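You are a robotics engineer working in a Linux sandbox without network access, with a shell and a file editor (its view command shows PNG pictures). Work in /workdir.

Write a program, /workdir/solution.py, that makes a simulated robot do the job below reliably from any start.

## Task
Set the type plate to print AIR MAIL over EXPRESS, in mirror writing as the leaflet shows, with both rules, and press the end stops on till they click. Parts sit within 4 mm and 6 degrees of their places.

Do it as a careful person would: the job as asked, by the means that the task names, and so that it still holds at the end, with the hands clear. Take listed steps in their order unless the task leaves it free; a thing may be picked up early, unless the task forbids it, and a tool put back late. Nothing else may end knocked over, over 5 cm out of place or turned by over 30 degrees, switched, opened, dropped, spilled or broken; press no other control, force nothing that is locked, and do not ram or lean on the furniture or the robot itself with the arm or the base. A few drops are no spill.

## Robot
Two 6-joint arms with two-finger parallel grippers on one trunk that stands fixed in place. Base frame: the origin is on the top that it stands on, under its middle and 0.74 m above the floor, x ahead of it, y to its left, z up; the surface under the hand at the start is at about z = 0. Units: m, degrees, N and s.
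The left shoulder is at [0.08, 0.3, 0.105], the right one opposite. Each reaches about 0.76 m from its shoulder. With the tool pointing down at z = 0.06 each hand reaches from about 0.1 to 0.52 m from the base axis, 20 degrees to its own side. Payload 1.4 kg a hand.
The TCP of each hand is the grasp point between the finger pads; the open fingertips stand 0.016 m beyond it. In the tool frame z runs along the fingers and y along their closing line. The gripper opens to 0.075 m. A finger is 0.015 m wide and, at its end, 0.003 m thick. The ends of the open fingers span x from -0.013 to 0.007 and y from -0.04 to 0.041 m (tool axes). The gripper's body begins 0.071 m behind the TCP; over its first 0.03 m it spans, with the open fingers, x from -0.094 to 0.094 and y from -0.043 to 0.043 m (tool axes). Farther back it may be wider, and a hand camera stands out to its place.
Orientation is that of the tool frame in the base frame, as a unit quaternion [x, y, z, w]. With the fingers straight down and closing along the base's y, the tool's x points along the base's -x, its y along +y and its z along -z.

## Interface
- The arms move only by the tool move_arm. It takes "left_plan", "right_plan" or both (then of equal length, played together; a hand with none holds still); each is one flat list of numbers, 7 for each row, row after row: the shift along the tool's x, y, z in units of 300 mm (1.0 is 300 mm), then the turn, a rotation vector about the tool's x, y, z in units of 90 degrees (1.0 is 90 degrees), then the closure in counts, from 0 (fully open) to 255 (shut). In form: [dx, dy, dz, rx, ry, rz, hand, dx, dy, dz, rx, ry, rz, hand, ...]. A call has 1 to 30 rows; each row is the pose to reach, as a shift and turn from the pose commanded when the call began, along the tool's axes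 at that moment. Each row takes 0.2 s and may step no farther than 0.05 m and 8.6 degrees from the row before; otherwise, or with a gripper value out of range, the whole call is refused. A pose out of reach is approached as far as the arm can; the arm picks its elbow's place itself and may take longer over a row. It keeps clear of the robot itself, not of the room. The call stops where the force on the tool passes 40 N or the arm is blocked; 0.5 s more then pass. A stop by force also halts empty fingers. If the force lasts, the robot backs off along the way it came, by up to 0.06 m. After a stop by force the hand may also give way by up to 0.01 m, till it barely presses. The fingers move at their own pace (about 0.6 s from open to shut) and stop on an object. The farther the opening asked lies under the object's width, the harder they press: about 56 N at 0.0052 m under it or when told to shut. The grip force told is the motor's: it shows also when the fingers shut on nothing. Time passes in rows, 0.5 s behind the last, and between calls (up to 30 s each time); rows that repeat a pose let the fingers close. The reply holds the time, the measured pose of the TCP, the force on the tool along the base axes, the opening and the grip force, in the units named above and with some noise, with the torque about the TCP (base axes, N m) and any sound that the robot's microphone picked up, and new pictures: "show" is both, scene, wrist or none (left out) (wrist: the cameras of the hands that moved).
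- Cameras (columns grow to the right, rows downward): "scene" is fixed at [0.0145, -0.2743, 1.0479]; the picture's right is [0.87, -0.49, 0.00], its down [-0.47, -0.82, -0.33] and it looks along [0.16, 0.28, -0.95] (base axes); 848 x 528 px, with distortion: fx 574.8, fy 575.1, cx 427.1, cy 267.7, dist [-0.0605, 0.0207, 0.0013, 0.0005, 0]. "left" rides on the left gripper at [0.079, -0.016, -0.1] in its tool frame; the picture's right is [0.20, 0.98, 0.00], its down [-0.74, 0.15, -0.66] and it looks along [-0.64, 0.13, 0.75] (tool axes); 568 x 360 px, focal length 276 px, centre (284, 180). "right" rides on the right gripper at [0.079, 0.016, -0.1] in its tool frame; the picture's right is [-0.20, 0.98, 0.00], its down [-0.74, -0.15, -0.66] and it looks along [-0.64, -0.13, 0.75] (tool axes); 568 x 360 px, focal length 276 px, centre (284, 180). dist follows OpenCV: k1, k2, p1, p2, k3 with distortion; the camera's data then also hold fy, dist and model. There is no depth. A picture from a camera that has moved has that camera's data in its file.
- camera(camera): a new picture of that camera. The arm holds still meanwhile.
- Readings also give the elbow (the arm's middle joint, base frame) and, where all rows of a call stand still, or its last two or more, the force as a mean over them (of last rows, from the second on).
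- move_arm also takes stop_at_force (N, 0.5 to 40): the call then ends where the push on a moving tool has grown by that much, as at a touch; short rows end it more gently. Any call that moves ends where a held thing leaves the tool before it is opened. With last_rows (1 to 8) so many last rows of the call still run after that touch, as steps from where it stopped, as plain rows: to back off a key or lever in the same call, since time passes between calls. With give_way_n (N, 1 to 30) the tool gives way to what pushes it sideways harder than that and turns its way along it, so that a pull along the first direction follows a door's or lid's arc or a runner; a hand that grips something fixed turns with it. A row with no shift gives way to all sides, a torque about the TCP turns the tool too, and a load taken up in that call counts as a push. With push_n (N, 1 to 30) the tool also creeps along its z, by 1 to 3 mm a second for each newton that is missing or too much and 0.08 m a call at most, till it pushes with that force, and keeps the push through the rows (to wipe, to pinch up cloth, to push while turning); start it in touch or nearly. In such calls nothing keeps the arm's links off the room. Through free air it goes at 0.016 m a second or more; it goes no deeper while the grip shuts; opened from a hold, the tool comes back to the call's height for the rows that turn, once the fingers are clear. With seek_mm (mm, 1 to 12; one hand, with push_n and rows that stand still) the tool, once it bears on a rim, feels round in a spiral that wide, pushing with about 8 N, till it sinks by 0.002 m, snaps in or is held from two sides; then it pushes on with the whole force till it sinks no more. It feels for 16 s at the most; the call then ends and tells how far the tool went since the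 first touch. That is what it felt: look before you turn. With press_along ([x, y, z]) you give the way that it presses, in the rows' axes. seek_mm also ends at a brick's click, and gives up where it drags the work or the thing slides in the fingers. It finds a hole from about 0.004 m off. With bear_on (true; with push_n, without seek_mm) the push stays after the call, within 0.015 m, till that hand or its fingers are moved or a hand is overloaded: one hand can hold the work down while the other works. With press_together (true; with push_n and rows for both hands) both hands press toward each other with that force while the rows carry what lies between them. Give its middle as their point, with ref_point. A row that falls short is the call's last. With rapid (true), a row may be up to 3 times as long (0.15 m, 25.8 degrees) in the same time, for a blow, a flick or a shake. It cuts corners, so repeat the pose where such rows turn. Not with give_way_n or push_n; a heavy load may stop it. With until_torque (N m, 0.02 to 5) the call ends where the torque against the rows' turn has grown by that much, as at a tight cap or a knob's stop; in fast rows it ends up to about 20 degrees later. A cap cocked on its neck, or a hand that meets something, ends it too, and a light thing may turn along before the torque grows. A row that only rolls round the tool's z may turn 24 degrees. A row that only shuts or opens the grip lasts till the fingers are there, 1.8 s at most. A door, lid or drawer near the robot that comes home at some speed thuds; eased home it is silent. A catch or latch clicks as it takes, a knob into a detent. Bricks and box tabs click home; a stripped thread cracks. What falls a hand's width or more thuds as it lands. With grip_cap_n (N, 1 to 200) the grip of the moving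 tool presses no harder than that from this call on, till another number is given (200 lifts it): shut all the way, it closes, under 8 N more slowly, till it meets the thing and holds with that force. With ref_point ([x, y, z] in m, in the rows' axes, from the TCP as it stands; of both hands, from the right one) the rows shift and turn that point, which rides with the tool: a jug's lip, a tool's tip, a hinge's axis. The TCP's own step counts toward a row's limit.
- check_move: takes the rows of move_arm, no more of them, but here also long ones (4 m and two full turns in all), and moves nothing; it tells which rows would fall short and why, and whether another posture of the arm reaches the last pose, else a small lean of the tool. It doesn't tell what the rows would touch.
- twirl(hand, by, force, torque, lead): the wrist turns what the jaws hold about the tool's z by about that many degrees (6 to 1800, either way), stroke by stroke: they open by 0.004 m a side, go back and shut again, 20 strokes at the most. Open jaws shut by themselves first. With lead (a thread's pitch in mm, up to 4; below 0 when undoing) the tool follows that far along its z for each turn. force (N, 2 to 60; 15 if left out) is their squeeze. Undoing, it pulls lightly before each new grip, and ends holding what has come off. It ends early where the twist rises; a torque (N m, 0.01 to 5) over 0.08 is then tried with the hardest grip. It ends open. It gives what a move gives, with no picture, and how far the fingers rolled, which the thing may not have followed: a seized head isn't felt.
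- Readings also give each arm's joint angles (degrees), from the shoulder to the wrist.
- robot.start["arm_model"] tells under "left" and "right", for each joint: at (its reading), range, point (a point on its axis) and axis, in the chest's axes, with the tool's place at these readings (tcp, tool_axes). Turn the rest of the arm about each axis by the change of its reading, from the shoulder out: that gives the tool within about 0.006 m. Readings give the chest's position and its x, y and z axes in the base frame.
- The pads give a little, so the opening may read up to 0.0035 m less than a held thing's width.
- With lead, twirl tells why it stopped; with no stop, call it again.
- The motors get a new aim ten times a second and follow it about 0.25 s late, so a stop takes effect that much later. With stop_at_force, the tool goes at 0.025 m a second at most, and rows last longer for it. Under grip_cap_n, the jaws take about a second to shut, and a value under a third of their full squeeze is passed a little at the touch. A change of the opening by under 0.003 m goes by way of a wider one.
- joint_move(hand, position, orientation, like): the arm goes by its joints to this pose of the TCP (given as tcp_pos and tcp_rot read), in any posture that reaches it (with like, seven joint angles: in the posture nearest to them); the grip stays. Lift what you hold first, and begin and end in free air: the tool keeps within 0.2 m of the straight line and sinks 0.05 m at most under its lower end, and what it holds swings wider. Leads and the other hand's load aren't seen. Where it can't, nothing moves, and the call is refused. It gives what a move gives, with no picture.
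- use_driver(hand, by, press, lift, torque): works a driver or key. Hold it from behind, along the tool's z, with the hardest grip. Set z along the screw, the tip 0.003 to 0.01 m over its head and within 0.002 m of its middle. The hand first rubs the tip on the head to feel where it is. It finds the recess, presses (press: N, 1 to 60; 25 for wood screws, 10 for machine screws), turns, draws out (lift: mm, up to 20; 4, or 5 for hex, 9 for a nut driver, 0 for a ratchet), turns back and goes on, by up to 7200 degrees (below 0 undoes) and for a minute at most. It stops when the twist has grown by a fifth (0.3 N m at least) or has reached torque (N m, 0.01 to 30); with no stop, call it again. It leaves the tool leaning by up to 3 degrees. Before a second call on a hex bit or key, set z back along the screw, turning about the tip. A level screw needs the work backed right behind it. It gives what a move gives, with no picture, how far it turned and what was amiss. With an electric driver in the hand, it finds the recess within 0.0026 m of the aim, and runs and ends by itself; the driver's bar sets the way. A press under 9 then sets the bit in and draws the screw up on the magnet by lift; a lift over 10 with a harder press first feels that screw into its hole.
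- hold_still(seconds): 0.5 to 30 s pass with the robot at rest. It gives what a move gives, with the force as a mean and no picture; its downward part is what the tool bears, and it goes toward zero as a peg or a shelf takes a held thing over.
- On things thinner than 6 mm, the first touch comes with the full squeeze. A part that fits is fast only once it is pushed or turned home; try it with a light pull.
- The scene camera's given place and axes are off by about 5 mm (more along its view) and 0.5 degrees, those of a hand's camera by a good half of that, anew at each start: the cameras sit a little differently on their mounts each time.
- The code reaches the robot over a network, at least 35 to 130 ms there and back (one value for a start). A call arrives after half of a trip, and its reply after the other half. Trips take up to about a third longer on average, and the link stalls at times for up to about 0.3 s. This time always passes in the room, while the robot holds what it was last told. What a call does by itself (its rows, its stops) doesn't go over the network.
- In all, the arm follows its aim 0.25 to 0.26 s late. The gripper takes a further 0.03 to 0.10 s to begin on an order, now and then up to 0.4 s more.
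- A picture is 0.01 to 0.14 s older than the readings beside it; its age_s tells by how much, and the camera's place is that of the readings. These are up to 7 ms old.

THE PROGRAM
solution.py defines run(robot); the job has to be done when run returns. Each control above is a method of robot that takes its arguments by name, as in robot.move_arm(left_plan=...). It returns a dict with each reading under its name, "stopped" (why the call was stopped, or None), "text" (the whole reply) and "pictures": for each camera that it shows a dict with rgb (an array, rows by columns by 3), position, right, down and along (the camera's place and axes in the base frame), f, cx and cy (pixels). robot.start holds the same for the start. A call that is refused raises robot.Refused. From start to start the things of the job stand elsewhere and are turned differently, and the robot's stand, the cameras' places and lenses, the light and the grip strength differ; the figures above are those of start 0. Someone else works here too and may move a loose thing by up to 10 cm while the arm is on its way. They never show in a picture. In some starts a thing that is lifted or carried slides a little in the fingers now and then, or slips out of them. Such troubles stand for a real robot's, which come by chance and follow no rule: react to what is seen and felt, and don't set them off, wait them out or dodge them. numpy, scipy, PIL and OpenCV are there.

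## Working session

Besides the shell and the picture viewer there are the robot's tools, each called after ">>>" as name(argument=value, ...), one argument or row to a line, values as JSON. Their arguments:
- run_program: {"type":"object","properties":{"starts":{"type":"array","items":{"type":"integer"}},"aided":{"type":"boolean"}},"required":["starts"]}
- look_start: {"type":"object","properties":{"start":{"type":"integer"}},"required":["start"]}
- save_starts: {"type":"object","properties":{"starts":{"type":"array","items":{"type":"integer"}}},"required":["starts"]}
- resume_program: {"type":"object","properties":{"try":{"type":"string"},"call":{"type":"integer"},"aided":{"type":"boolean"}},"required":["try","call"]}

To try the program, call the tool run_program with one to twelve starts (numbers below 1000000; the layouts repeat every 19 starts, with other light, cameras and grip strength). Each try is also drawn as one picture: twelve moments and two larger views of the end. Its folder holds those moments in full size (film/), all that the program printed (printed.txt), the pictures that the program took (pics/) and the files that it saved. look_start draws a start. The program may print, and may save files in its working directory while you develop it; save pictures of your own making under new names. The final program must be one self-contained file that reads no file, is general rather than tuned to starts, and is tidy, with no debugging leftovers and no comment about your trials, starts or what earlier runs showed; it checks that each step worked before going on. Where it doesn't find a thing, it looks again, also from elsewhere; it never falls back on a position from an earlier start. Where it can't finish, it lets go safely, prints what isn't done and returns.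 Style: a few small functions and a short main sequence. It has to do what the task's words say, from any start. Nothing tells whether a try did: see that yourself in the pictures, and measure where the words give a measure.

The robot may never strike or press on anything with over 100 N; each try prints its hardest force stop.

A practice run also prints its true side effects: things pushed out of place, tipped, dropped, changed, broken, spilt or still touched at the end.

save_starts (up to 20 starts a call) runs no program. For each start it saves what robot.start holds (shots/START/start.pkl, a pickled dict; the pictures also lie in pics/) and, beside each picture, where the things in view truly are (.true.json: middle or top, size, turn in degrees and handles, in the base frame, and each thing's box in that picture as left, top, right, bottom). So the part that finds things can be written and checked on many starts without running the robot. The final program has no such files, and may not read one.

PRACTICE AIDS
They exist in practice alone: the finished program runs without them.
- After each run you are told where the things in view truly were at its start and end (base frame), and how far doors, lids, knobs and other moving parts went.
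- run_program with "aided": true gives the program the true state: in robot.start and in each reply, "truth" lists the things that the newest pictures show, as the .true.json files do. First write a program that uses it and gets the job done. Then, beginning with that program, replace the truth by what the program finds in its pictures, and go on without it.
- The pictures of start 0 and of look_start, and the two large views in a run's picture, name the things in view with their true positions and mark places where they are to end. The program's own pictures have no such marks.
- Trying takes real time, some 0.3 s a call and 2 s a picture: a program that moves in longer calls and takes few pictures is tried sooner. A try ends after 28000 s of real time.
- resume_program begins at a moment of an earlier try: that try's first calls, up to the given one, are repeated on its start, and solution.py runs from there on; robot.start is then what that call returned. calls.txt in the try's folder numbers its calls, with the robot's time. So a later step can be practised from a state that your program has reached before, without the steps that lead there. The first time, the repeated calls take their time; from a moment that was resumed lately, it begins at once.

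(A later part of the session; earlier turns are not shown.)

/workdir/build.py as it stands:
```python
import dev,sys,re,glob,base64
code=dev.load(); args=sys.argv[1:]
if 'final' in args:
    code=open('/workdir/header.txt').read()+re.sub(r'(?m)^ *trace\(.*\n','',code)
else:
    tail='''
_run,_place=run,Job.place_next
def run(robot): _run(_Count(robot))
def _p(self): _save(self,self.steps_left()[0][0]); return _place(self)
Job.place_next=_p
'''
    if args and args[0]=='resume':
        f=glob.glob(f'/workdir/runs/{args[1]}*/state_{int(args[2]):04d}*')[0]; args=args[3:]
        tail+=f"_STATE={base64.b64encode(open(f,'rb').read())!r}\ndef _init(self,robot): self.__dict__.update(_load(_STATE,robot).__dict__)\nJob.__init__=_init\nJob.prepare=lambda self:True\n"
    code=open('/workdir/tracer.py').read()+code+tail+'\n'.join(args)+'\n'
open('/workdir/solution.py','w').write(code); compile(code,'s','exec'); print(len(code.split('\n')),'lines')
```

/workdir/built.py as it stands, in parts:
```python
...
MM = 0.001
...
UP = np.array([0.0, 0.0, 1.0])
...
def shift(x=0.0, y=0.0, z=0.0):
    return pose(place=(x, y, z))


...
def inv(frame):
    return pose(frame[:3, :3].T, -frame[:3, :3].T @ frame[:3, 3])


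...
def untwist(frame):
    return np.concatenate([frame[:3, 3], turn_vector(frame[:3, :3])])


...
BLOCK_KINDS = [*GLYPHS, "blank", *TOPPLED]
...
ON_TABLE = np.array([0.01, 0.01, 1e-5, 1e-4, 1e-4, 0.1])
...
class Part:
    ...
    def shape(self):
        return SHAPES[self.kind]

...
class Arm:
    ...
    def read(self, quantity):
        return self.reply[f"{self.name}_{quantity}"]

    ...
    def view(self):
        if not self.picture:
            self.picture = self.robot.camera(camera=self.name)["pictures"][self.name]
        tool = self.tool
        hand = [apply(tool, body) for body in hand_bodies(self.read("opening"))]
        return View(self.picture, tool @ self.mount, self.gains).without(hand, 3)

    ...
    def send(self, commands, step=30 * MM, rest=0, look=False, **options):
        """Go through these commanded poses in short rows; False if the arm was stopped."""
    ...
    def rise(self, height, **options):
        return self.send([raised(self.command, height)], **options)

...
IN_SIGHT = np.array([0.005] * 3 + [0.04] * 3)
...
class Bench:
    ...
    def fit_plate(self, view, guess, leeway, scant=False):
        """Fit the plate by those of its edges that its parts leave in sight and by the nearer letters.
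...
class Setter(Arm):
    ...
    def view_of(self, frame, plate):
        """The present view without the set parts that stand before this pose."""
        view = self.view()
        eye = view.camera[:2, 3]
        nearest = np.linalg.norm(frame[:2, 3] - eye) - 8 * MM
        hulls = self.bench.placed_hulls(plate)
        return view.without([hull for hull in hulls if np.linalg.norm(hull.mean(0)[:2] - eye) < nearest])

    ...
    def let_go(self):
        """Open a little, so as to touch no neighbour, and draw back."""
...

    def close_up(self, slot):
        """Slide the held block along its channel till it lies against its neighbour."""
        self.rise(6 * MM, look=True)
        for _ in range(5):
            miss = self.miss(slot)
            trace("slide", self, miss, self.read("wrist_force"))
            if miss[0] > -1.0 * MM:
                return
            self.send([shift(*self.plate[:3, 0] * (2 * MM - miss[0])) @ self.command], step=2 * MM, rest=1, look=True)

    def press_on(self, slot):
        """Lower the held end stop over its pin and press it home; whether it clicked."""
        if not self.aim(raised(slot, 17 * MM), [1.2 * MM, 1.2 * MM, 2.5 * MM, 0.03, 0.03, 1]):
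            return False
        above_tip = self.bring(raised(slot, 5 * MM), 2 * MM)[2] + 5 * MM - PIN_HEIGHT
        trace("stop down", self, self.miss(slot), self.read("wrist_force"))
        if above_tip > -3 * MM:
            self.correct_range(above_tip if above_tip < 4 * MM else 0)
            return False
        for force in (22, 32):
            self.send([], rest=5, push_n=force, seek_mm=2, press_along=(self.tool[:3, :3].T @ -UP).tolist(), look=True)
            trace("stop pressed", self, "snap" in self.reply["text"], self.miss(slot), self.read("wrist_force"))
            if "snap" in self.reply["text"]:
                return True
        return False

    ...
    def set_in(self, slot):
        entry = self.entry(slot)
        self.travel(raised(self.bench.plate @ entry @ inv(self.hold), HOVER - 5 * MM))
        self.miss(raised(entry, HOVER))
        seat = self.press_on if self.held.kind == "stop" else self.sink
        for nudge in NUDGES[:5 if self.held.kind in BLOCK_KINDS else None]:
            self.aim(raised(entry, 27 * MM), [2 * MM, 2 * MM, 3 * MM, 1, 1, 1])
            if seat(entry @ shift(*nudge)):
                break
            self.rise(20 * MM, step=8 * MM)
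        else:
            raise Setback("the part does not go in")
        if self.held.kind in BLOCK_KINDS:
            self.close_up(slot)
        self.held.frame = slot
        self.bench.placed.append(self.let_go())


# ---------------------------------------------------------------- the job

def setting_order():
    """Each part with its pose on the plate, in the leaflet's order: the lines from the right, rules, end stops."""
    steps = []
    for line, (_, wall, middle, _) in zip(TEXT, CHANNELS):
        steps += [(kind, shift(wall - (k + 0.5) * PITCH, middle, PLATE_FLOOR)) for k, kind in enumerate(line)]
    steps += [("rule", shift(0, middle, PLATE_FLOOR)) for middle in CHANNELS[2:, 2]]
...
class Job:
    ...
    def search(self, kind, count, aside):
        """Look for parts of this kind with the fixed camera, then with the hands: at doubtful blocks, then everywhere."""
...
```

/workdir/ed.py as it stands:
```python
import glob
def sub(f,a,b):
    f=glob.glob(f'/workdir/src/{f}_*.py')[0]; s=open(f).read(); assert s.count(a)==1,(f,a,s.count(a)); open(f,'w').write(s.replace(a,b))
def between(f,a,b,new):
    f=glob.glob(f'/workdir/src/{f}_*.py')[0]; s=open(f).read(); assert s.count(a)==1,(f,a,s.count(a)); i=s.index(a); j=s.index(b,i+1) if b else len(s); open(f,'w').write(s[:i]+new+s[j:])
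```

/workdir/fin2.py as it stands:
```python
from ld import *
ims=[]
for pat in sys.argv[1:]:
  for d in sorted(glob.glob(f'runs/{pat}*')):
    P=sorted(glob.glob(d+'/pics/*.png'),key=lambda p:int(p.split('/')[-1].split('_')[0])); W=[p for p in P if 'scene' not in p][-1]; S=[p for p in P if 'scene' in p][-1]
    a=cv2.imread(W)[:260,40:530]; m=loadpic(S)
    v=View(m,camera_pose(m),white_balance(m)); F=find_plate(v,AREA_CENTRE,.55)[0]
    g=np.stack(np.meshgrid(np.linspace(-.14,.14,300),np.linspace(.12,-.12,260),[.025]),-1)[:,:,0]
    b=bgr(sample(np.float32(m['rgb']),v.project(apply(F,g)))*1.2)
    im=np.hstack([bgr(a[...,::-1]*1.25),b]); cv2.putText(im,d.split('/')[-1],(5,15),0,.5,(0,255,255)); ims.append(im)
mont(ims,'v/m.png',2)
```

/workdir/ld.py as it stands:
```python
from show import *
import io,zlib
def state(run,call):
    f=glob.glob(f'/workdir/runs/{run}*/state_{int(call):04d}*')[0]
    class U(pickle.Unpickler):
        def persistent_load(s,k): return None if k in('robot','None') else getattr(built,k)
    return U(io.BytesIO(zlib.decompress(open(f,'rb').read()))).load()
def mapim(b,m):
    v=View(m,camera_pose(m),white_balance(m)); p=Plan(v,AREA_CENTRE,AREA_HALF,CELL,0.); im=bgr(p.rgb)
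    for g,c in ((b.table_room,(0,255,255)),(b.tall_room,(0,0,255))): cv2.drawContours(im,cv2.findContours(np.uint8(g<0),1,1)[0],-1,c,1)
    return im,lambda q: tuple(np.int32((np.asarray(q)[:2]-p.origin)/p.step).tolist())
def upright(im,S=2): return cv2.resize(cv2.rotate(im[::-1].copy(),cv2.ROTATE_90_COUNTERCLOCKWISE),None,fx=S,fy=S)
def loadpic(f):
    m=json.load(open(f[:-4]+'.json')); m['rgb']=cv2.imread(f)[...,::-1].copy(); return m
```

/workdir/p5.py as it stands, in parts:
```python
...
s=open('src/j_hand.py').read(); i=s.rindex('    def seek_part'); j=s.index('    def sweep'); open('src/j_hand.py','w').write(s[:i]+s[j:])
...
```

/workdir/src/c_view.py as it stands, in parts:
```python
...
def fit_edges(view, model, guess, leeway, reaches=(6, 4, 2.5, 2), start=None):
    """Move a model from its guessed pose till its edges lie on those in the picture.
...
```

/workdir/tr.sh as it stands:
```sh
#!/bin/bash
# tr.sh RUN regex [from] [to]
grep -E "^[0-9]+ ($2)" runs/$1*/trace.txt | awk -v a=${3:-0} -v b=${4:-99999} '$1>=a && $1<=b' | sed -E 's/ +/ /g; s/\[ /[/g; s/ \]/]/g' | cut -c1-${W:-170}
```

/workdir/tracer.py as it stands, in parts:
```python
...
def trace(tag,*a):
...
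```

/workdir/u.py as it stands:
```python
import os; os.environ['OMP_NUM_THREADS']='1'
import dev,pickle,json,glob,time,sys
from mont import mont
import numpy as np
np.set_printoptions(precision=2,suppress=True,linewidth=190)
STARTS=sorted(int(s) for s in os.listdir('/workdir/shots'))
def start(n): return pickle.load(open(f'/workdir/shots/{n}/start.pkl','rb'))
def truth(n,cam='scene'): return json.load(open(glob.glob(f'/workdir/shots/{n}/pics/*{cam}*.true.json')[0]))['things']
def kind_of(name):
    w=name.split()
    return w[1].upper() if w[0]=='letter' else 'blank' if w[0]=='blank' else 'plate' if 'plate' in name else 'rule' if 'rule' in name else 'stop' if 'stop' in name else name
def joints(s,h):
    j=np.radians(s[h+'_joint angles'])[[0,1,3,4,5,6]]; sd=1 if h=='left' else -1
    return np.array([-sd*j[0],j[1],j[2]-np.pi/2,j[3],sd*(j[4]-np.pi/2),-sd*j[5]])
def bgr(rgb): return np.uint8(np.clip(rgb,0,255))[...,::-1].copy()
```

View /workdir/v/m.png

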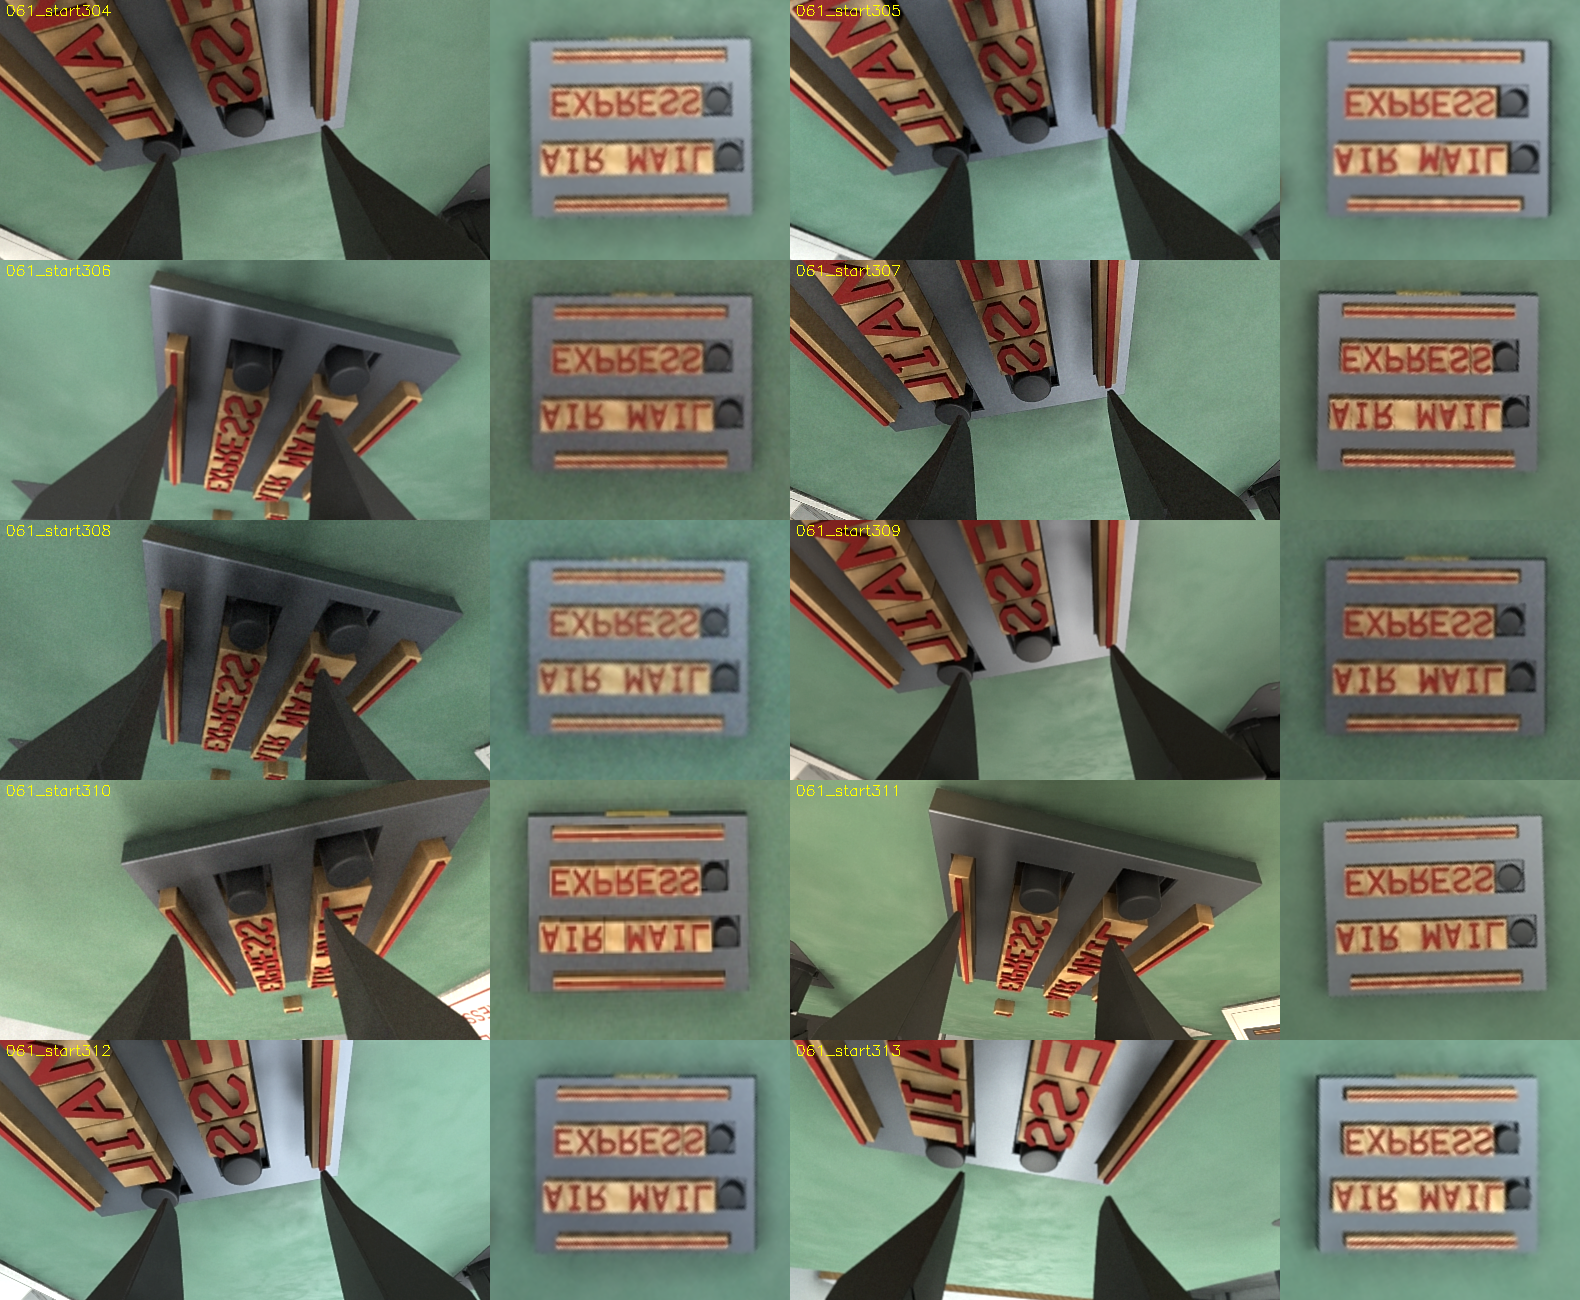

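```bash
cd /workdir; W=150 ./tr.sh 061_start305 "." 158 176 | cut -c1-130; ls runs/061_start305/pics | wc -l; ls runs/061_start305 | grep state | tr '\n' ' '; cat show.py | head -40
```

```text
158 plate L t=262.2 123 0.96 0.96 [-0.1 0.3 -0.1 0. -0. -0.]
159 aim L t=262.2 [-0.3 -0.5 -0.6 -0. 0.3 0.1]
160 held L t=263.6 [19] 0.76 [0. 0.1 0.2 -0. -0.1 0.]
161 plate L t=263.6 129 0.98 0.95 [-0.5 -0. 0.3 0. -0.1 0.1]
162 aim L t=263.6 [-0.3 -0.6 -4.3 -0.1 0.3 0.1]
163 held L t=264.8 [19] 0.76 [0. 0. 0.2 -0. -0.1 0.]
164 plate L t=264.8 122 0.93 0.93 [-0.6 0.5 0.4 0. -0. 0.]
165 aim L t=264.8 [-0.4 -0.6 -0.8 0. 0. -0.3]
166 held L t=267.2 [18] 0.72 [0.1 0.1 0.3 -0. -0.2 0.]
167 plate L t=267.2 126 0.97 0.95 [0.2 -0.4 -0.5 -0.1 -0. 0.]
168 sunk L t=267.2 [0.1 0.3 -0.3 0.3 -0.3 -0.3] [0.0, 0.3, 0.8]
169 held L t=268.0 [19] 0.76 [0.1 0.2 0.3 -0. -0.1 0.]
170 plate L t=268.0 124 0.97 0.95 [-0.6 0.2 0.5 0. -0. 0.]
171 slide L t=268.0 [-5.5 0.3 2.3 0.2 -0.1 -0.3] [-0.1, 0.0, -0.9]
172 held L t=269.6 [19] 0.76 [0. 0. 0.2 -0. -0.1 0.]
173 plate L t=269.6 127 0.98 0.96 [1.5 -1.7 -0.4 -0.1 -0. -0.2]
174 slide L t=269.6 [1. 3.5 7.4 0.7 -0.8 -0.3] [1.1, 0.5, 0.7]
175 move A cost 1.47 left (0.560,-0.042,160) lean 35 w 28 mid 3 skew 0 None spot (0.210,-0.045,30)
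176 part L t=278.4 A(0.571,-0.046,160) 50 0.94 [6.5 0.5 4.7 0.2 1.2 0.1]
638
state_0019_A.z state_0039_I.z state_0058_R.z state_0074_R.z state_0094_blank.z state_0112_M.z state_0128_M.z state_0147_A.z state_0155_A.z state_0170_A.z state_0193_I.z state_0211_I.z state_0233_L.z state_0252_E.z state_0268_E.z state_0286_X.z state_0307_P.z state_0322_P.z state_0343_R.z state_0356_R.z state_0379_E.z state_0395_E.z state_0416_S.z state_0434_S.z state_0453_rule.z state_0471_rule.z state_0507_stop.z state_0525_stop.z from u import *
import cv2
_B=dev.module('z')
from built import *
import built
built.trace=lambda *a:None
U=np.r_[[1/MM]*3,[1/DEG]*3]
def rdir(n): return glob.glob(f'/workdir/runs/{n}*')[0]
def LOG(n):
    d=rdir(n); f=open(d+'/log.pkl','rb'); L=[]
    while True:
        try: L.append(pickle.load(f))
        except Exception: break
    if isinstance(L[0],list): return L[0]
    idx={}
    for j in sorted(glob.glob(d+'/pics/*.json')):
        if 'true' in j: continue
        m=json.load(open(j))
        if 'position' in m: idx[tuple(np.round(list(m['position'])+list(m['right'])+[m.get('age_s',0)],4))]=j[:-5]+'.png'
    for e in L:
        if e.get('pic'): p=e['pic']; e['file']=idx.get(tuple(np.round(list(p['position'])+list(p['right'])+[p.get('age_s',0)],4)))
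    return L
def pic(e):
    if 'rgb' in e['pic']: return e['pic']
    return dict(e['pic'],rgb=cv2.imread(e['file'])[...,::-1])
def vw(e): T=e['tool']; return View(pic(e),T@e['mount'],e['gains']).without([apply(T,b) for b in hand_bodies(e['opening'])],3)
def draw(v,F,E,im,S,reach=2):
    e,n,t,f=find_edges(v,F,E,reach); p=v.project(apply(F,e[:,:3]))
    for a,b,nn,ff in zip(p,t,n,f): cv2.circle(im,tuple(np.round((a+.5)*S-.5).astype(int).tolist()),2 if S>2 else 1,(0,255,0) if ff and abs((a-b)@nn)<.9 else (255,0,255),-1)
def bench_of(e):
    b=Bench(); b.plate=e['plate']; b.placed=[Part(k,F) for k,F in e['set']]; return b
def platefit(e,v):
    keep=[]; f0=built.fit_edges
    def spy(v,m,*a): keep.append(m(None)); return f0(v,m,*a)
    built.fit_edges=spy; f=bench_of(e).fit_plate(v,e['plate'],IN_SIGHT/[1,1,1,2,2,2]); built.fit_edges=f0
    return f,keep[0]
def ov(e,S=2,crop=None,plate=True,marks=True):
    T=e['tool']; v=vw(e)
    im=cv2.resize(bgr(pic(e)['rgb']*e['gains']*1.2),None,fx=S,fy=S,interpolation=cv2.INTER_CUBIC)
    if marks:
```

```bash
cd /workdir; cat > t81.py <<'E'
import glob,re,numpy as np
last=[];first=[]
for f in sorted(glob.glob('runs/0[456]*/trace.txt')):
    prev=None; seq=[]
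    for l in list(open(f))+['end']:
        m=re.search(r'slide ([LR]) t=([\d.]+) \[([^\]]*)\]',l)
        if m: seq.append([float(x) for x in m.group(3).split()]); t=m.group(2)
        elif seq and not re.search(r'\b(held|plate) [LR]',l):
            last.append(seq[-1]+[len(seq)]); first.append(seq[0])
            if seq[-1][2]>3.5 or abs(seq[-1][1])>1.8: print(f[5:17],t,[s[:3] for s in seq])
            seq=[]
last=np.array(last);first=np.array(first); np.set_printoptions(precision=1,suppress=True)
print(len(last)); print(np.percentile(last,[0,1,10,50,90,99,100],axis=0)); print(np.percentile(first,[0,1,10,50,90,99,100],axis=0))
E
python3 t81.py; grep -n "PLATE_FLOOR\b.*=\|^CHANNELS" -A1 src/d_shapes.py | head -12
```

```text
040_start103 221.5 [[-5.2, 0.2, 2.3], [-2.1, 0.2, 3.4], [0.7, 0.2, 3.8]]
053_start16/ 1112.0 [[-5.8, 0.5, -0.5], [0.6, 0.5, 4.2]]
054_start16/ 1267.1 [[-5.0, 0.7, 0.4], [-0.1, 0.5, 4.2]]
055_start16/ 1133.0 [[-3.9, -0.2, 3.1], [-0.4, 0.0, 3.8]]
059_start35/ 697.2 [[-4.8, 0.4, 0.2], [0.0, -0.2, 4.5]]
059_start35/ 981.1 [[-5.2, 0.3, 1.3], [-0.8, 0.5, 4.7]]
059_start54/ 676.1 [[-6.3, 1.0, -0.5], [0.6, 0.9, 4.8]]
059_start54/ 995.0 [[-5.6, 0.6, 2.5], [-0.9, -0.2, 5.8]]
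059_start54/ 1152.7 [[-4.6, 0.7, 2.7], [-0.2, -0.6, 3.6]]
061_start305 269.6 [[-5.5, 0.3, 2.3], [1.0, 3.5, 7.4]]
419
[[-1.9 -0.9 -2.1 -0.9 -0.8 -1.   2. ]
 [-1.7 -0.8 -1.7 -0.8 -0.4 -0.8  2. ]
 [-0.9 -0.4 -1.  -0.5 -0.1 -0.3  2. ]
 [-0.1  0.1 -0.4 -0.1  0.4  0.2  3. ]
 [ 0.9  0.4  0.4  0.3  1.2  0.5  3. ]
 [ 1.6  0.9  4.4  0.6  2.5  0.9  5. ]
 [ 2.8  3.5  7.4  0.8  2.7  1.1  5. ]]
[[-8.  -1.1 -2.2 -0.6 -0.7 -0.4]
 [-7.  -1.  -1.7 -0.5 -0.6 -0.3]
 [-5.9 -0.5 -1.1 -0.2 -0.4 -0.2]
 [-5.   0.  -0.5  0.  -0.1  0. ]
 [-4.1  0.4  0.4  0.2  0.2  0.2]
 [-3.   0.8  2.7  0.4  0.6  0.4]
 [-2.1  1.   4.8  0.5  0.9  0.6]]
124:PLATE_HALF, PLATE_TOP, PLATE_FLOOR = np.array([104, 82.1]) * MM, 16 * MM, 9 * MM
125:CHANNELS = np.array([[-94.4, 92.3, 26, 14.1], [-84.2, 82.2, -26, 14.1],
126-                     [-80.15, 80.15, 68, 5.1], [-80.15, 80.15, -68, 5.1]]) * MM
```

```bash
cd /workdir; python3 - <<'E'
from ed import *
between('j','    def close_up(self, slot):','    def press_on(self, slot):','''    def close_up(self, slot):
        """Slide the held block along its channel till it lies against its neighbour; whether it has stayed down."""
        self.rise(6 * MM, look=True)
        for _ in range(5):
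            miss = self.miss(slot)
            trace("slide", self, miss, self.read("wrist_force"))
            closed, down = miss[0] > -1.0 * MM, miss[2] < 3 * MM
            if closed and down or miss[2] > 5.5 * MM:
                break
            step = self.plate[:3, 0] * (2 * MM - miss[0]) * (not closed) - UP * max(miss[2], 0)
            self.send([shift(*step) @ self.command], step=2 * MM, rest=1, look=True)
        return down and abs(miss[1]) < 2 * MM

''')
sub('j','''            if seat(entry @ shift(*nudge)):
                break''','''            if seat(entry @ shift(*nudge)) and (self.held.kind not in BLOCK_KINDS or self.close_up(slot)):
                break''')
sub('j','''        if self.held.kind in BLOCK_KINDS:
            self.close_up(slot)
        self.held.frame = slot
        self.bench.placed.append(self.let_go())''','''        self.held.frame = slot
        self.bench.placed.append(self.let_go())
        self.sits(self.bench.placed[-1])

    def sits(self, part):
        """Whether a part that has been let go is seen in its place on the plate."""
        fit = self.bench.fit_plate(self.view(), self.bench.plate, IN_SIGHT / [1, 1, 1, 2, 2, 2])
        frame = fit.frame @ part.frame
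        f3 = fit_edges(self.view_of(frame, fit.frame), part.shape.edges, frame, ON_TABLE / [3, 3, 1, 1, 1, 2], (8, 5, 3, 2))
        f6 = fit_edges(self.view_of(frame, fit.frame), part.shape.edges, frame, np.array([.003, .003, .002, .1, .1, .05]), (8, 5, 3, 2))
        trace("sits", self, part.kind, fit.hits, fit.share, f3.hits, f3.share, untwist(inv(frame) @ f3.frame), f6.hits, f6.share, untwist(inv(frame) @ f6.frame))''')
E
python3 build.py; sed -n '/^def fit_edges/,/^$/p' src/c_view.py
```

```text
2102 lines
def fit_edges(view, model, guess, leeway, reaches=(6, 4, 2.5, 2), start=None):
    """Move a model from its guessed pose till its edges lie on those in the picture.
```

>>> run_program(
  starts=[314,315,316,317,318,319,320,321,322],
)

```text
start 314: the program ran to its end; ended at 951 s after 524 calls; force stops 0; side effects: none; picture: runs/062_start314/film.png
truly, at the start (base frame, m): type plate middle [0.31, 0.0, 0.011], turned -90.0 degrees; letter a type block middle [0.185, 0.054, 0.012], turned 163.0 degrees; letter i type block middle [0.284, 0.175, 0.012], turned 96.0 degrees; letter r type block middle [0.261, -0.17, 0.012], turned 156.0 degrees; blank type block middle [0.463, -0.349, 0.01], turned 77.0 degrees; letter m type block middle [0.151, 0.199, 0.012], turned -174.0 degrees; letter i type block middle [0.112, 0.112, 0.012], turned -2.0 degrees; letter l type block middle [0.425, 0.158, 0.012], turned 109.0 degrees; letter e type block middle [0.152, -0.127, 0.012], turned -88.0 degrees; letter x type block middle [0.418, 0.215, 0.012], turned -53.0 degrees; letter p type block middle [0.161, -0.224, 0.012], turned 117.0 degrees; letter r type block middle [0.251, 0.232, 0.012], turned 144.0 degrees; letter e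 type block middle [0.457, 0.068, 0.012], turned 128.0 degrees; letter s type block middle [0.165, -0.3, 0.012], turned -60.0 degrees; letter s type block middle [0.508, -0.157, 0.012], turned -75.0 degrees; type rule middle [0.397, 0.317, 0.012], turned 2.0 degrees
truly, at the end (base frame, m): type plate middle [0.31, 0.0, 0.011], turned -90.0 degrees; letter a type block middle [0.336, -0.082, 0.021], turned -90.0 degrees; letter i type block middle [0.336, 0.038, 0.021], turned 90.0 degrees; letter r type block middle [0.336, -0.042, 0.021], turned -90.0 degrees; blank type block middle [0.336, -0.022, 0.019], turned 90.0 degrees; letter m type block middle [0.336, -0.002, 0.021], turned -90.0 degrees; letter a type block middle [0.336, 0.018, 0.021], turned -90.0 degrees; letter i type block middle [0.336, -0.062, 0.021], turned -90.0 degrees; letter l type block middle [0.336, 0.058, 0.021], turned -90.0 degrees; letter e type block middle [0.284, -0.072, 0.021], turned -90.0 degrees; letter x type block middle [0.284, -0.052, 0.021], turned -90.0 degrees; letter p type block middle [0.284, -0.032, 0.021], turned -90.0 degrees; letter r type block middle [0.284, -0.012, 0.021], turned -90.0 degrees; letter e type block middle [0.284, 0.008, 0.021], turned -90.0 degrees; letter s type block middle [0.284, 0.048, 0.021], turned -90.0 degrees; letter s type block middle [0.284, 0.028, 0.021], turned 90.0 degrees
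Setback: the part has slid in the fingers.
The plate is set.

start 315: the program ran to its end; ended at 789 s after 473 calls; force stops 0; side effects: none; picture: runs/062_start315/film.png
truly, at the start (base frame, m): type plate middle [0.431, -0.205, 0.011], turned -45.0 degrees; letter a type block middle [0.547, -0.308, 0.012], turned 6.0 degrees; letter i type block middle [0.31, -0.285, 0.012], turned 112.0 degrees; letter r type block middle [0.504, 0.02, 0.012], turned 153.0 degrees; blank type block middle [0.646, -0.107, 0.01], turned -73.0 degrees; letter m type block middle [0.16, -0.184, 0.012], turned -41.0 degrees; letter a type block middle [0.193, 0.023, 0.012], turned 92.0 degrees; letter i type block middle [0.362, -0.315, 0.012], turned -161.0 degrees; letter l type block middle [0.423, -0.035, 0.012], turned -65.0 degrees; letter e type block middle [0.614, -0.322, 0.012], turned 99.0 degrees; letter x type block middle [0.142, 0.08, 0.012], turned -98.0 degrees; letter p type block middle [0.622, -0.204, 0.012], turned -143.0 degrees; letter r type block middle [0.236, -0.005, 0.012], turned 119.0 degrees; letter e type block middle [0.263, -0.08, 0.012], turned -31.0 degrees; letter s type block middle [0.643, -0.389, 0.012], turned 99.0 degrees; letter s type block middle [0.488, -0.089, 0.012], turned 20.0 degrees
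truly, at the end (base frame, m): type plate middle [0.431, -0.205, 0.011], turned -45.0 degrees; letter a type block middle [0.437, -0.174, 0.021], turned -45.0 degrees; letter i type block middle [0.423, -0.16, 0.021], turned 135.0 degrees; letter r type block middle [0.422, -0.232, 0.021], turned -45.0 degrees; blank type block middle [0.466, -0.202, 0.019], turned -45.0 degrees; letter m type block middle [0.452, -0.188, 0.021], turned -45.0 degrees; letter a type block middle [0.508, -0.245, 0.021], turned -45.0 degrees; letter i type block middle [0.494, -0.231, 0.021], turned 135.0 degrees; letter l type block middle [0.409, -0.146, 0.021], turned -45.0 degrees; letter e type block middle [0.408, -0.218, 0.021], turned -45.0 degrees; letter x type block middle [0.45, -0.26, 0.021], turned 135.0 degrees; letter p type block middle [0.436, -0.246, 0.021], turned -45.0 degrees; letter r type block middle [0.48, -0.217, 0.021], turned -45.0 degrees; letter e type block middle [0.464, -0.274, 0.021], turned -45.0 degrees; letter s type block middle [0.379, -0.19, 0.021], turned 135.0 degrees; letter s type block middle [0.393, -0.204, 0.021], turned -45.0 degrees
Setback: the grip has missed.
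The plate is set.

start 316: the program ran to its end; ended at 885 s after 474 calls; force stops 0; side effects: none; picture: runs/062_start316/film.png
truly, at the start (base frame, m): type plate middle [0.36, 0.05, 0.011], turned -90.0 degrees; letter a type block middle [0.351, 0.235, 0.012], turned 118.0 degrees; letter i type block middle [0.453, -0.251, 0.012], turned 5.0 degrees; letter r type block middle [0.345, 0.324, 0.012], turned 159.0 degrees; blank type block middle [0.335, -0.333, 0.01], turned 5.0 degrees; letter m type block middle [0.226, 0.038, 0.012], turned 39.0 degrees; letter a type block middle [0.284, 0.285, 0.012], turned 72.0 degrees; letter i type block middle [0.282, 0.237, 0.012], turned -172.0 degrees; letter l type block middle [0.481, 0.014, 0.012], turned -4.0 degrees; letter e type block middle [0.366, -0.255, 0.012], turned -108.0 degrees; letter x type block middle [0.498, 0.116, 0.012], turned 24.0 degrees; letter p type block middle [0.48, -0.113, 0.012], turned -147.0 degrees; letter r type block middle [0.437, 0.381, 0.012], turned 16.0 degrees; letter e type block middle [0.457, 0.212, 0.012], turned -142.0 degrees; letter s type block middle [0.574, -0.098, 0.012], turned -75.0 degrees; letter s type block middle [0.112, -0.153, 0.012], turned -148.0 degrees
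truly, at the end (base frame, m): type plate middle [0.36, 0.05, 0.011], turned -90.0 degrees; letter a type block middle [0.386, 0.068, 0.021], turned -90.0 degrees; letter i type block middle [0.386, -0.012, 0.021], turned 90.0 degrees; letter r type block middle [0.334, 0.038, 0.021], turned -90.0 degrees; blank type block middle [0.386, 0.028, 0.019], turned 90.0 degrees; letter m type block middle [0.386, 0.048, 0.021], turned -90.0 degrees; letter a type block middle [0.386, -0.032, 0.021], turned -90.0 degrees; letter i type block middle [0.386, 0.088, 0.021], turned 90.0 degrees; letter l type block middle [0.386, 0.108, 0.021], turned -90.0 degrees; letter e type block middle [0.334, -0.022, 0.021], turned -90.0 degrees; letter x type block middle [0.334, -0.002, 0.021], turned -90.0 degrees; letter p type block middle [0.334, 0.018, 0.021], turned -90.0 degrees; letter r type block middle [0.386, 0.008, 0.021], turned -90.0 degrees; letter e type block middle [0.334, 0.058, 0.021], turned -90.0 degrees; letter s type block middle [0.334, 0.098, 0.021], turned -90.0 degrees; letter s type block middle [0.334, 0.078, 0.021], turned -90.0 degrees
Setback: the part is not the one expected.
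The plate is set.

start 317: the program ran to its end; ended at 904 s after 514 calls; force stops 0; side effects: none; picture: runs/062_start317/film.png
truly, at the start (base frame, m): type plate middle [0.389, -0.12, 0.011], turned 178.0 degrees; letter a type block middle [0.299, 0.066, 0.012], turned -50.0 degrees; letter i type block middle [0.172, -0.405, 0.012], turned -143.0 degrees; letter r type block middle [0.352, 0.051, 0.012], turned 15.0 degrees; blank type block middle [0.268, -0.563, 0.01], turned 80.0 degrees; letter m type block middle [0.525, 0.017, 0.012], turned -55.0 degrees; letter a type block middle [0.236, -0.16, 0.012], turned 67.0 degrees; letter i type block middle [0.154, -0.045, 0.012], turned -80.0 degrees; letter l type block middle [0.301, 0.146, 0.012], turned 18.0 degrees; letter e type block middle [0.57, -0.378, 0.012], turned 54.0 degrees; letter x type block middle [0.559, 0.119, 0.012], turned -63.0 degrees; letter p type block middle [0.53, -0.489, 0.012], turned -141.0 degrees; letter r type block middle [0.533, 0.214, 0.012], turned 3.0 degrees; letter e type block middle [0.562, -0.141, 0.012], turned 74.0 degrees; letter s type block middle [0.34, -0.488, 0.012], turned 127.0 degrees; letter s type block middle [0.298, -0.377, 0.012], turned -137.0 degrees
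truly, at the end (base frame, m): type plate middle [0.434, -0.095, 0.011], turned 177.0 degrees; letter a type block middle [0.35, -0.116, 0.021], turned 177.0 degrees; letter i type block middle [0.47, -0.123, 0.021], turned 177.0 degrees; letter r type block middle [0.39, -0.118, 0.021], turned 177.0 degrees; blank type block middle [0.41, -0.12, 0.019], turned 177.0 degrees; letter m type block middle [0.43, -0.121, 0.021], turned 177.0 degrees; letter a type block middle [0.45, -0.121, 0.021], turned 177.0 degrees; letter i type block middle [0.37, -0.117, 0.021], turned 177.0 degrees; letter l type block middle [0.49, -0.124, 0.021], turned 177.0 degrees; letter e type block middle [0.443, -0.069, 0.021], turned 177.0 degrees; letter x type block middle [0.383, -0.065, 0.021], turned -3.0 degrees; letter p type block middle [0.403, -0.067, 0.021], turned 177.0 degrees; letter r type block middle [0.423, -0.068, 0.021], turned 177.0 degrees; letter e type block middle [0.363, -0.064, 0.021], turned 177.0 degrees; letter s type block middle [0.463, -0.07, 0.021], turned 177.0 degrees; letter s type block middle [0.483, -0.071, 0.021], turned 178.0 degrees
Setback: the part is not the one expected.
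The plate is set.

start 318: the program ran to its end; ended at 826 s after 499 calls; force stops 0; side effects: none; picture: runs/062_start318/film.png
truly, at the start (base frame, m): type plate middle [0.431, -0.205, 0.011], turned -45.0 degrees; letter a type block middle [0.181, 0.06, 0.012], turned -79.0 degrees; letter i type block middle [0.491, -0.092, 0.012], turned -167.0 degrees; letter r type block middle [0.326, -0.33, 0.012], turned 43.0 degrees; blank type block middle [0.666, -0.178, 0.01], turned -58.0 degrees; letter a type block middle [0.16, -0.089, 0.012], turned 42.0 degrees; letter i type block middle [0.553, -0.126, 0.012], turned 120.0 degrees; letter l type block middle [0.353, -0.062, 0.012], turned -41.0 degrees; letter e type block middle [0.542, -0.308, 0.012], turned 41.0 degrees; letter x type block middle [0.296, 0.075, 0.012], turned -111.0 degrees; letter p type block middle [0.6, -0.171, 0.012], turned -139.0 degrees; letter r type block middle [0.196, -0.019, 0.012], turned 23.0 degrees; letter e type block middle [0.336, 0.028, 0.012], turned 10.0 degrees; letter s type block middle [0.652, -0.473, 0.012], turned 57.0 degrees; letter s type block middle [0.532, -0.029, 0.012], turned 115.0 degrees; type rule middle [0.413, 0.057, 0.012], turned -24.0 degrees
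truly, at the end (base frame, m): type plate middle [0.431, -0.205, 0.011], turned -45.0 degrees; letter a type block middle [0.437, -0.174, 0.021], turned -45.0 degrees; letter i type block middle [0.494, -0.231, 0.021], turned 135.0 degrees; letter r type block middle [0.48, -0.216, 0.021], turned -45.0 degrees; blank type block middle [0.465, -0.203, 0.019], turned 135.0 degrees; letter m type block middle [0.451, -0.188, 0.021], turned -45.0 degrees; letter a type block middle [0.508, -0.245, 0.021], turned -45.0 degrees; letter i type block middle [0.423, -0.16, 0.021], turned -45.0 degrees; letter l type block middle [0.409, -0.146, 0.021], turned -45.0 degrees; letter e type block middle [0.408, -0.218, 0.021], turned -45.0 degrees; letter x type block middle [0.45, -0.26, 0.021], turned 135.0 degrees; letter p type block middle [0.436, -0.246, 0.021], turned -45.0 degrees; letter r type block middle [0.422, -0.232, 0.021], turned -45.0 degrees; letter e type block middle [0.464, -0.274, 0.021], turned -45.0 degrees; letter s type block middle [0.379, -0.19, 0.021], turned -44.0 degrees; letter s type block middle [0.393, -0.204, 0.021], turned -45.0 degrees
The plate is set.

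start 319: the program ran to its end; ended at 826 s after 473 calls; force stops 0; side effects: none; picture: runs/062_start319/film.png
truly, at the start (base frame, m): type plate middle [0.36, -0.25, 0.011], turned -90.0 degrees; letter a type block middle [0.479, 0.052, 0.012], turned -162.0 degrees; letter i type block middle [0.528, -0.612, 0.012], turned 79.0 degrees; letter r type block middle [0.379, 0.118, 0.012], turned 132.0 degrees; blank type block middle [0.231, -0.628, 0.01], turned 129.0 degrees; letter m type block middle [0.361, 0.065, 0.012], turned -121.0 degrees; letter a type block middle [0.308, 0.039, 0.012], turned -136.0 degrees; letter i type block middle [0.429, 0.022, 0.012], turned 132.0 degrees; letter l type block middle [0.49, -0.112, 0.012], turned 2.0 degrees; letter e type block middle [0.218, -0.513, 0.012], turned -10.0 degrees; letter x type block middle [0.178, -0.259, 0.012], turned -108.0 degrees; letter p type block middle [0.286, -0.531, 0.012], turned 139.0 degrees; letter r type block middle [0.234, 0.081, 0.012], turned -38.0 degrees; letter e type block middle [0.486, -0.214, 0.012], turned -102.0 degrees; letter s type block middle [0.536, -0.342, 0.012], turned 86.0 degrees; letter s type block middle [0.299, -0.432, 0.012], turned 61.0 degrees
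truly, at the end (base frame, m): type plate middle [0.36, -0.25, 0.011], turned -90.0 degrees; letter a type block middle [0.386, -0.232, 0.021], turned -90.0 degrees; letter i type block middle [0.386, -0.212, 0.021], turned -90.0 degrees; letter r type block middle [0.334, -0.262, 0.021], turned -90.0 degrees; blank type block middle [0.386, -0.272, 0.019], turned 90.0 degrees; letter m type block middle [0.386, -0.252, 0.021], turned -90.0 degrees; letter a type block middle [0.386, -0.332, 0.021], turned -90.0 degrees; letter i type block middle [0.386, -0.312, 0.021], turned 90.0 degrees; letter l type block middle [0.386, -0.192, 0.021], turned -90.0 degrees; letter e type block middle [0.334, -0.322, 0.021], turned -90.0 degrees; letter x type block middle [0.334, -0.302, 0.021], turned -90.0 degrees; letter p type block middle [0.334, -0.282, 0.021], turned -90.0 degrees; letter r type block middle [0.386, -0.292, 0.021], turned -90.0 degrees; letter e type block middle [0.334, -0.242, 0.021], turned -90.0 degrees; letter s type block middle [0.334, -0.202, 0.021], turned -90.0 degrees; letter s type block middle [0.334, -0.222, 0.021], turned -90.0 degrees
The plate is set.

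start 320: the program ran to its end; ended at 1503 s after 858 calls; force stops 0; side effects: none; picture: runs/062_start320/film.png
truly, at the start (base frame, m): type plate middle [0.49, 0.032, 0.011], turned 91.0 degrees; letter a type block middle [0.206, 0.236, 0.012], turned -17.0 degrees; letter i type block middle [0.455, 0.239, 0.012], turned 77.0 degrees; letter r type block middle [0.153, 0.02, 0.012], turned 70.0 degrees; blank type block middle [0.811, -0.113, 0.01], turned 24.0 degrees; letter m type block middle [0.31, -0.005, 0.012], turned 78.0 degrees; letter a type block middle [0.078, 0.15, 0.012], turned 82.0 degrees; letter i type block middle [0.255, -0.174, 0.012], turned 149.0 degrees; letter l type block middle [0.201, 0.09, 0.012], turned 147.0 degrees; letter e type block middle [0.368, 0.077, 0.012], turned 161.0 degrees; letter x type block middle [0.476, 0.184, 0.012], turned -173.0 degrees; letter p type block middle [0.655, 0.223, 0.012], turned -165.0 degrees; letter r type block middle [0.132, 0.172, 0.012], turned -152.0 degrees; letter e type block middle [0.269, 0.043, 0.012], turned 105.0 degrees; letter s type block middle [0.705, 0.012, 0.012], turned -3.0 degrees; letter s type block middle [0.592, -0.215, 0.012], turned -141.0 degrees
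truly, at the end (base frame, m): type plate middle [0.49, 0.032, 0.011], turned 91.0 degrees; letter a type block middle [0.463, 0.114, 0.021], turned 91.0 degrees; letter i type block middle [0.465, -0.006, 0.021], turned -89.0 degrees; letter r type block middle [0.463, 0.074, 0.021], turned 91.0 degrees; blank type block middle [0.463, 0.054, 0.019], turned 91.0 degrees; letter m type block middle [0.464, 0.034, 0.021], turned 91.0 degrees; letter a type block middle [0.464, 0.014, 0.021], turned 91.0 degrees; letter i type block middle [0.463, 0.094, 0.021], turned 91.0 degrees; letter l type block middle [0.465, -0.026, 0.021], turned 91.0 degrees; letter e type block middle [0.516, 0.025, 0.021], turned 91.0 degrees; letter x type block middle [0.515, 0.085, 0.021], turned 91.0 degrees; letter p type block middle [0.515, 0.065, 0.021], turned 91.0 degrees; letter r type block middle [0.515, 0.045, 0.021], turned 91.0 degrees; letter e type block middle [0.515, 0.105, 0.021], turned 91.0 degrees; letter s type block middle [0.517, -0.015, 0.021], turned 91.0 degrees; letter s type block middle [0.517, 0.005, 0.021], turned -89.0 degrees
Setback: the hand does not get to the part.
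Setback: the part is not the one expected.
Setback: the hand does not get to the part.
Setback: the part lies otherwise.
Setback: the part is not the one expected.
Setback: the hand does not get to the part.
Setback: the part does not go in.
The plate is set.

start 321: the program ran to its end; ended at 836 s after 447 calls; force stops 0; side effects: none; picture: runs/062_start321/film.png
truly, at the start (base frame, m): type plate middle [0.253, -0.096, 0.011], turned 88.0 degrees; letter a type block middle [0.334, 0.333, 0.012], turned 98.0 degrees; letter i type block middle [0.22, -0.447, 0.012], turned -27.0 degrees; letter r type block middle [0.473, 0.246, 0.012], turned -83.0 degrees; blank type block middle [0.469, -0.271, 0.01], turned 36.0 degrees; letter m type block middle [0.5, 0.198, 0.012], turned -164.0 degrees; letter a type block middle [0.473, -0.09, 0.012], turned -59.0 degrees; letter i type block middle [0.303, 0.065, 0.012], turned 63.0 degrees; letter l type block middle [0.572, 0.205, 0.012], turned 49.0 degrees; letter e type block middle [0.443, -0.168, 0.012], turned 2.0 degrees; letter x type block middle [0.179, 0.169, 0.012], turned 152.0 degrees; letter p type block middle [0.336, -0.376, 0.012], turned -118.0 degrees; letter r type block middle [0.544, -0.049, 0.012], turned -145.0 degrees; letter e type block middle [0.445, 0.112, 0.012], turned -127.0 degrees; letter s type block middle [0.481, -0.045, 0.012], turned 86.0 degrees; letter s type block middle [0.159, -0.258, 0.012], turned 55.0 degrees
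truly, at the end (base frame, m): type plate middle [0.253, -0.096, 0.011], turned 88.0 degrees; letter a type block middle [0.23, -0.013, 0.021], turned 88.0 degrees; letter i type block middle [0.226, -0.133, 0.021], turned 88.0 degrees; letter r type block middle [0.228, -0.053, 0.021], turned 88.0 degrees; blank type block middle [0.228, -0.073, 0.019], turned 88.0 degrees; letter m type block middle [0.227, -0.093, 0.021], turned 88.0 degrees; letter a type block middle [0.227, -0.113, 0.021], turned 88.0 degrees; letter i type block middle [0.229, -0.033, 0.021], turned 88.0 degrees; letter l type block middle [0.226, -0.153, 0.021], turned 88.0 degrees; letter e type block middle [0.282, -0.024, 0.021], turned 88.0 degrees; letter x type block middle [0.281, -0.044, 0.021], turned 88.0 degrees; letter p type block middle [0.28, -0.064, 0.021], turned 88.0 degrees; letter r type block middle [0.28, -0.084, 0.021], turned 88.0 degrees; letter e type block middle [0.279, -0.104, 0.021], turned 88.0 degrees; letter s type block middle [0.279, -0.124, 0.021], turned 88.0 degrees; letter s type block middle [0.278, -0.144, 0.021], turned 88.0 degrees
Setback: the part is not the one expected.
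The plate is set.

start 322: the program ran to its end; ended at 1041 s after 586 calls; force stops 0; side effects: none; picture: runs/062_start322/film.png
truly, at the start (base frame, m): type plate middle [0.431, -0.205, 0.011], turned -45.0 degrees; letter a type block middle [0.2, -0.062, 0.012], turned 98.0 degrees; letter i type block middle [0.305, -0.29, 0.012], turned -84.0 degrees; letter r type block middle [0.259, -0.244, 0.012], turned -164.0 degrees; blank type block middle [0.559, -0.411, 0.01], turned 173.0 degrees; letter m type block middle [0.549, -0.115, 0.012], turned 145.0 degrees; letter a type block middle [0.334, 0.025, 0.012], turned -60.0 degrees; letter i type block middle [0.455, 0.051, 0.012], turned -33.0 degrees; letter l type block middle [0.424, -0.004, 0.012], turned -112.0 degrees; letter e type block middle [0.259, -0.324, 0.012], turned -31.0 degrees; letter x type block middle [0.593, -0.192, 0.012], turned -18.0 degrees; letter p type block middle [0.647, -0.3, 0.012], turned 112.0 degrees; letter r type block middle [0.326, 0.146, 0.012], turned -1.0 degrees; letter e type block middle [0.09, -0.003, 0.012], turned 27.0 degrees; letter s type block middle [0.73, -0.257, 0.012], turned -148.0 degrees; letter s type block middle [0.552, -0.319, 0.012], turned 47.0 degrees
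truly, at the end (base frame, m): type plate middle [0.43, -0.205, 0.011], turned -44.0 degrees; letter a type block middle [0.507, -0.244, 0.021], turned -44.0 degrees; letter i type block middle [0.493, -0.231, 0.021], turned 136.0 degrees; letter r type block middle [0.421, -0.232, 0.021], turned -44.0 degrees; blank type block middle [0.464, -0.203, 0.019], turned 136.0 degrees; letter m type block middle [0.45, -0.189, 0.021], turned -44.0 degrees; letter a type block middle [0.436, -0.174, 0.021], turned -44.0 degrees; letter i type block middle [0.421, -0.16, 0.021], turned -44.0 degrees; letter l type block middle [0.407, -0.146, 0.021], turned -44.0 degrees; letter e type block middle [0.464, -0.274, 0.021], turned -44.0 degrees; letter x type block middle [0.45, -0.26, 0.021], turned -44.0 degrees; letter p type block middle [0.436, -0.246, 0.021], turned -44.0 degrees; letter r type block middle [0.479, -0.216, 0.021], turned -44.0 degrees; letter e type block middle [0.407, -0.219, 0.021], turned -44.0 degrees; letter s type block middle [0.378, -0.19, 0.021], turned 136.0 degrees; letter s type block middle [0.392, -0.205, 0.021], turned -44.0 degrees
Setback: the part has moved.
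Setback: the hand does not get to the part.
The plate is set.
```

```bash
cd /workdir; python3 fin2.py 062 2>&1 | tail -3 | cut -c1-200; cat > t82.py <<'E'
import glob,re,numpy as np,sys
R=[];K=[]
for f in sorted(glob.glob(f'runs/{sys.argv[1]}*/trace.txt')):
    for l in open(f):
        if ' sits ' in l:
            w=l.replace('[',' ').replace(']',' ').split()
            K.append((f[5:17],w[3],w[4])); R.append([float(x) for x in w[5:]])
R=np.array(R); np.set_printoptions(precision=2,suppress=True,linewidth=170)
kinds=np.array([k[2] for k in K])
for name,m in (('letters',~np.isin(kinds,['blank','rule','stop'])),('blank',kinds=='blank'),('rule',kinds=='rule'),('stop',kinds=='stop')):
    print(name,m.sum()); print(np.percentile(R[m][:,[0,1,2,3,4,5,9,10,11,12,13,14,15,16,17]],[0,50,100] if name!='letters' else [0,2,50,98,100],axis=0))
E
python3 t82.py 062
```

```text
letters 126
[[ 83.     0.82  10.     0.52  -2.    -0.7   -1.8    9.     0.55  -1.4   -1.    -1.5   -2.5   -4.9   -1.9 ]
 [ 89.5    0.85  12.     0.65  -1.45  -0.65  -1.55  11.5    0.68  -1.3   -0.9   -1.35  -2.05  -3.1   -1.55]
 [133.     0.95  41.     0.86  -0.1    0.1    0.1   42.     0.89  -0.05  -0.1   -0.3   -0.7   -0.8   -0.1 ]
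 [159.5    0.99  55.     1.     1.2    0.55   1.35  55.     1.     1.25   0.8    0.85   1.65   1.3    1.6 ]
 [164.     0.99  56.     1.     1.6    0.7    1.8   59.     1.     1.8    1.     1.4    2.5    5.6    1.9 ]]
blank 9
[[ 91.     0.88  14.     0.61  -0.9   -0.5   -2.    14.     0.64  -0.9   -1.2   -1.4   -1.4   -1.4   -1.5 ]
 [117.     0.96  27.     0.84  -0.3   -0.1    0.2   28.     0.84  -0.1    0.1   -0.1   -0.5   -0.3    0.4 ]
 [147.     0.98  37.     1.     0.7    0.5    0.5   37.     1.     1.2    0.4    0.9    0.8    0.3    0.7 ]]
rule 18
[[  9.     0.82  74.     0.7   -1.7   -0.4   -0.2   84.     0.8   -3.8   -3.4   -2.8   -8.    -2.    -0.4 ]
 [ 79.     0.93  92.     0.88  -0.3    0.05  -0.    96.5    0.92   0.1   -0.1   -1.45  -0.5   -0.45  -0.1 ]
 [109.     1.    99.     0.94   1.3    0.6    0.2  102.     0.97   4.7    1.9    0.7    3.6    1.5    0.4 ]]
stop 18
[[36.    0.86 11.    0.37 -0.1  -0.9   0.   12.    0.41 -1.7  -1.1  -0.4  -6.5  -0.5   0.  ]
 [58.5   0.94 13.    0.47  1.75 -0.35  0.   13.5   0.51 -0.15 -0.2   0.6   0.6   2.35 -0.  ]
 [78.    0.99 16.    1.    2.8   0.2   0.   17.    1.    2.9   0.3   3.    3.   15.6   0.  ]]
```

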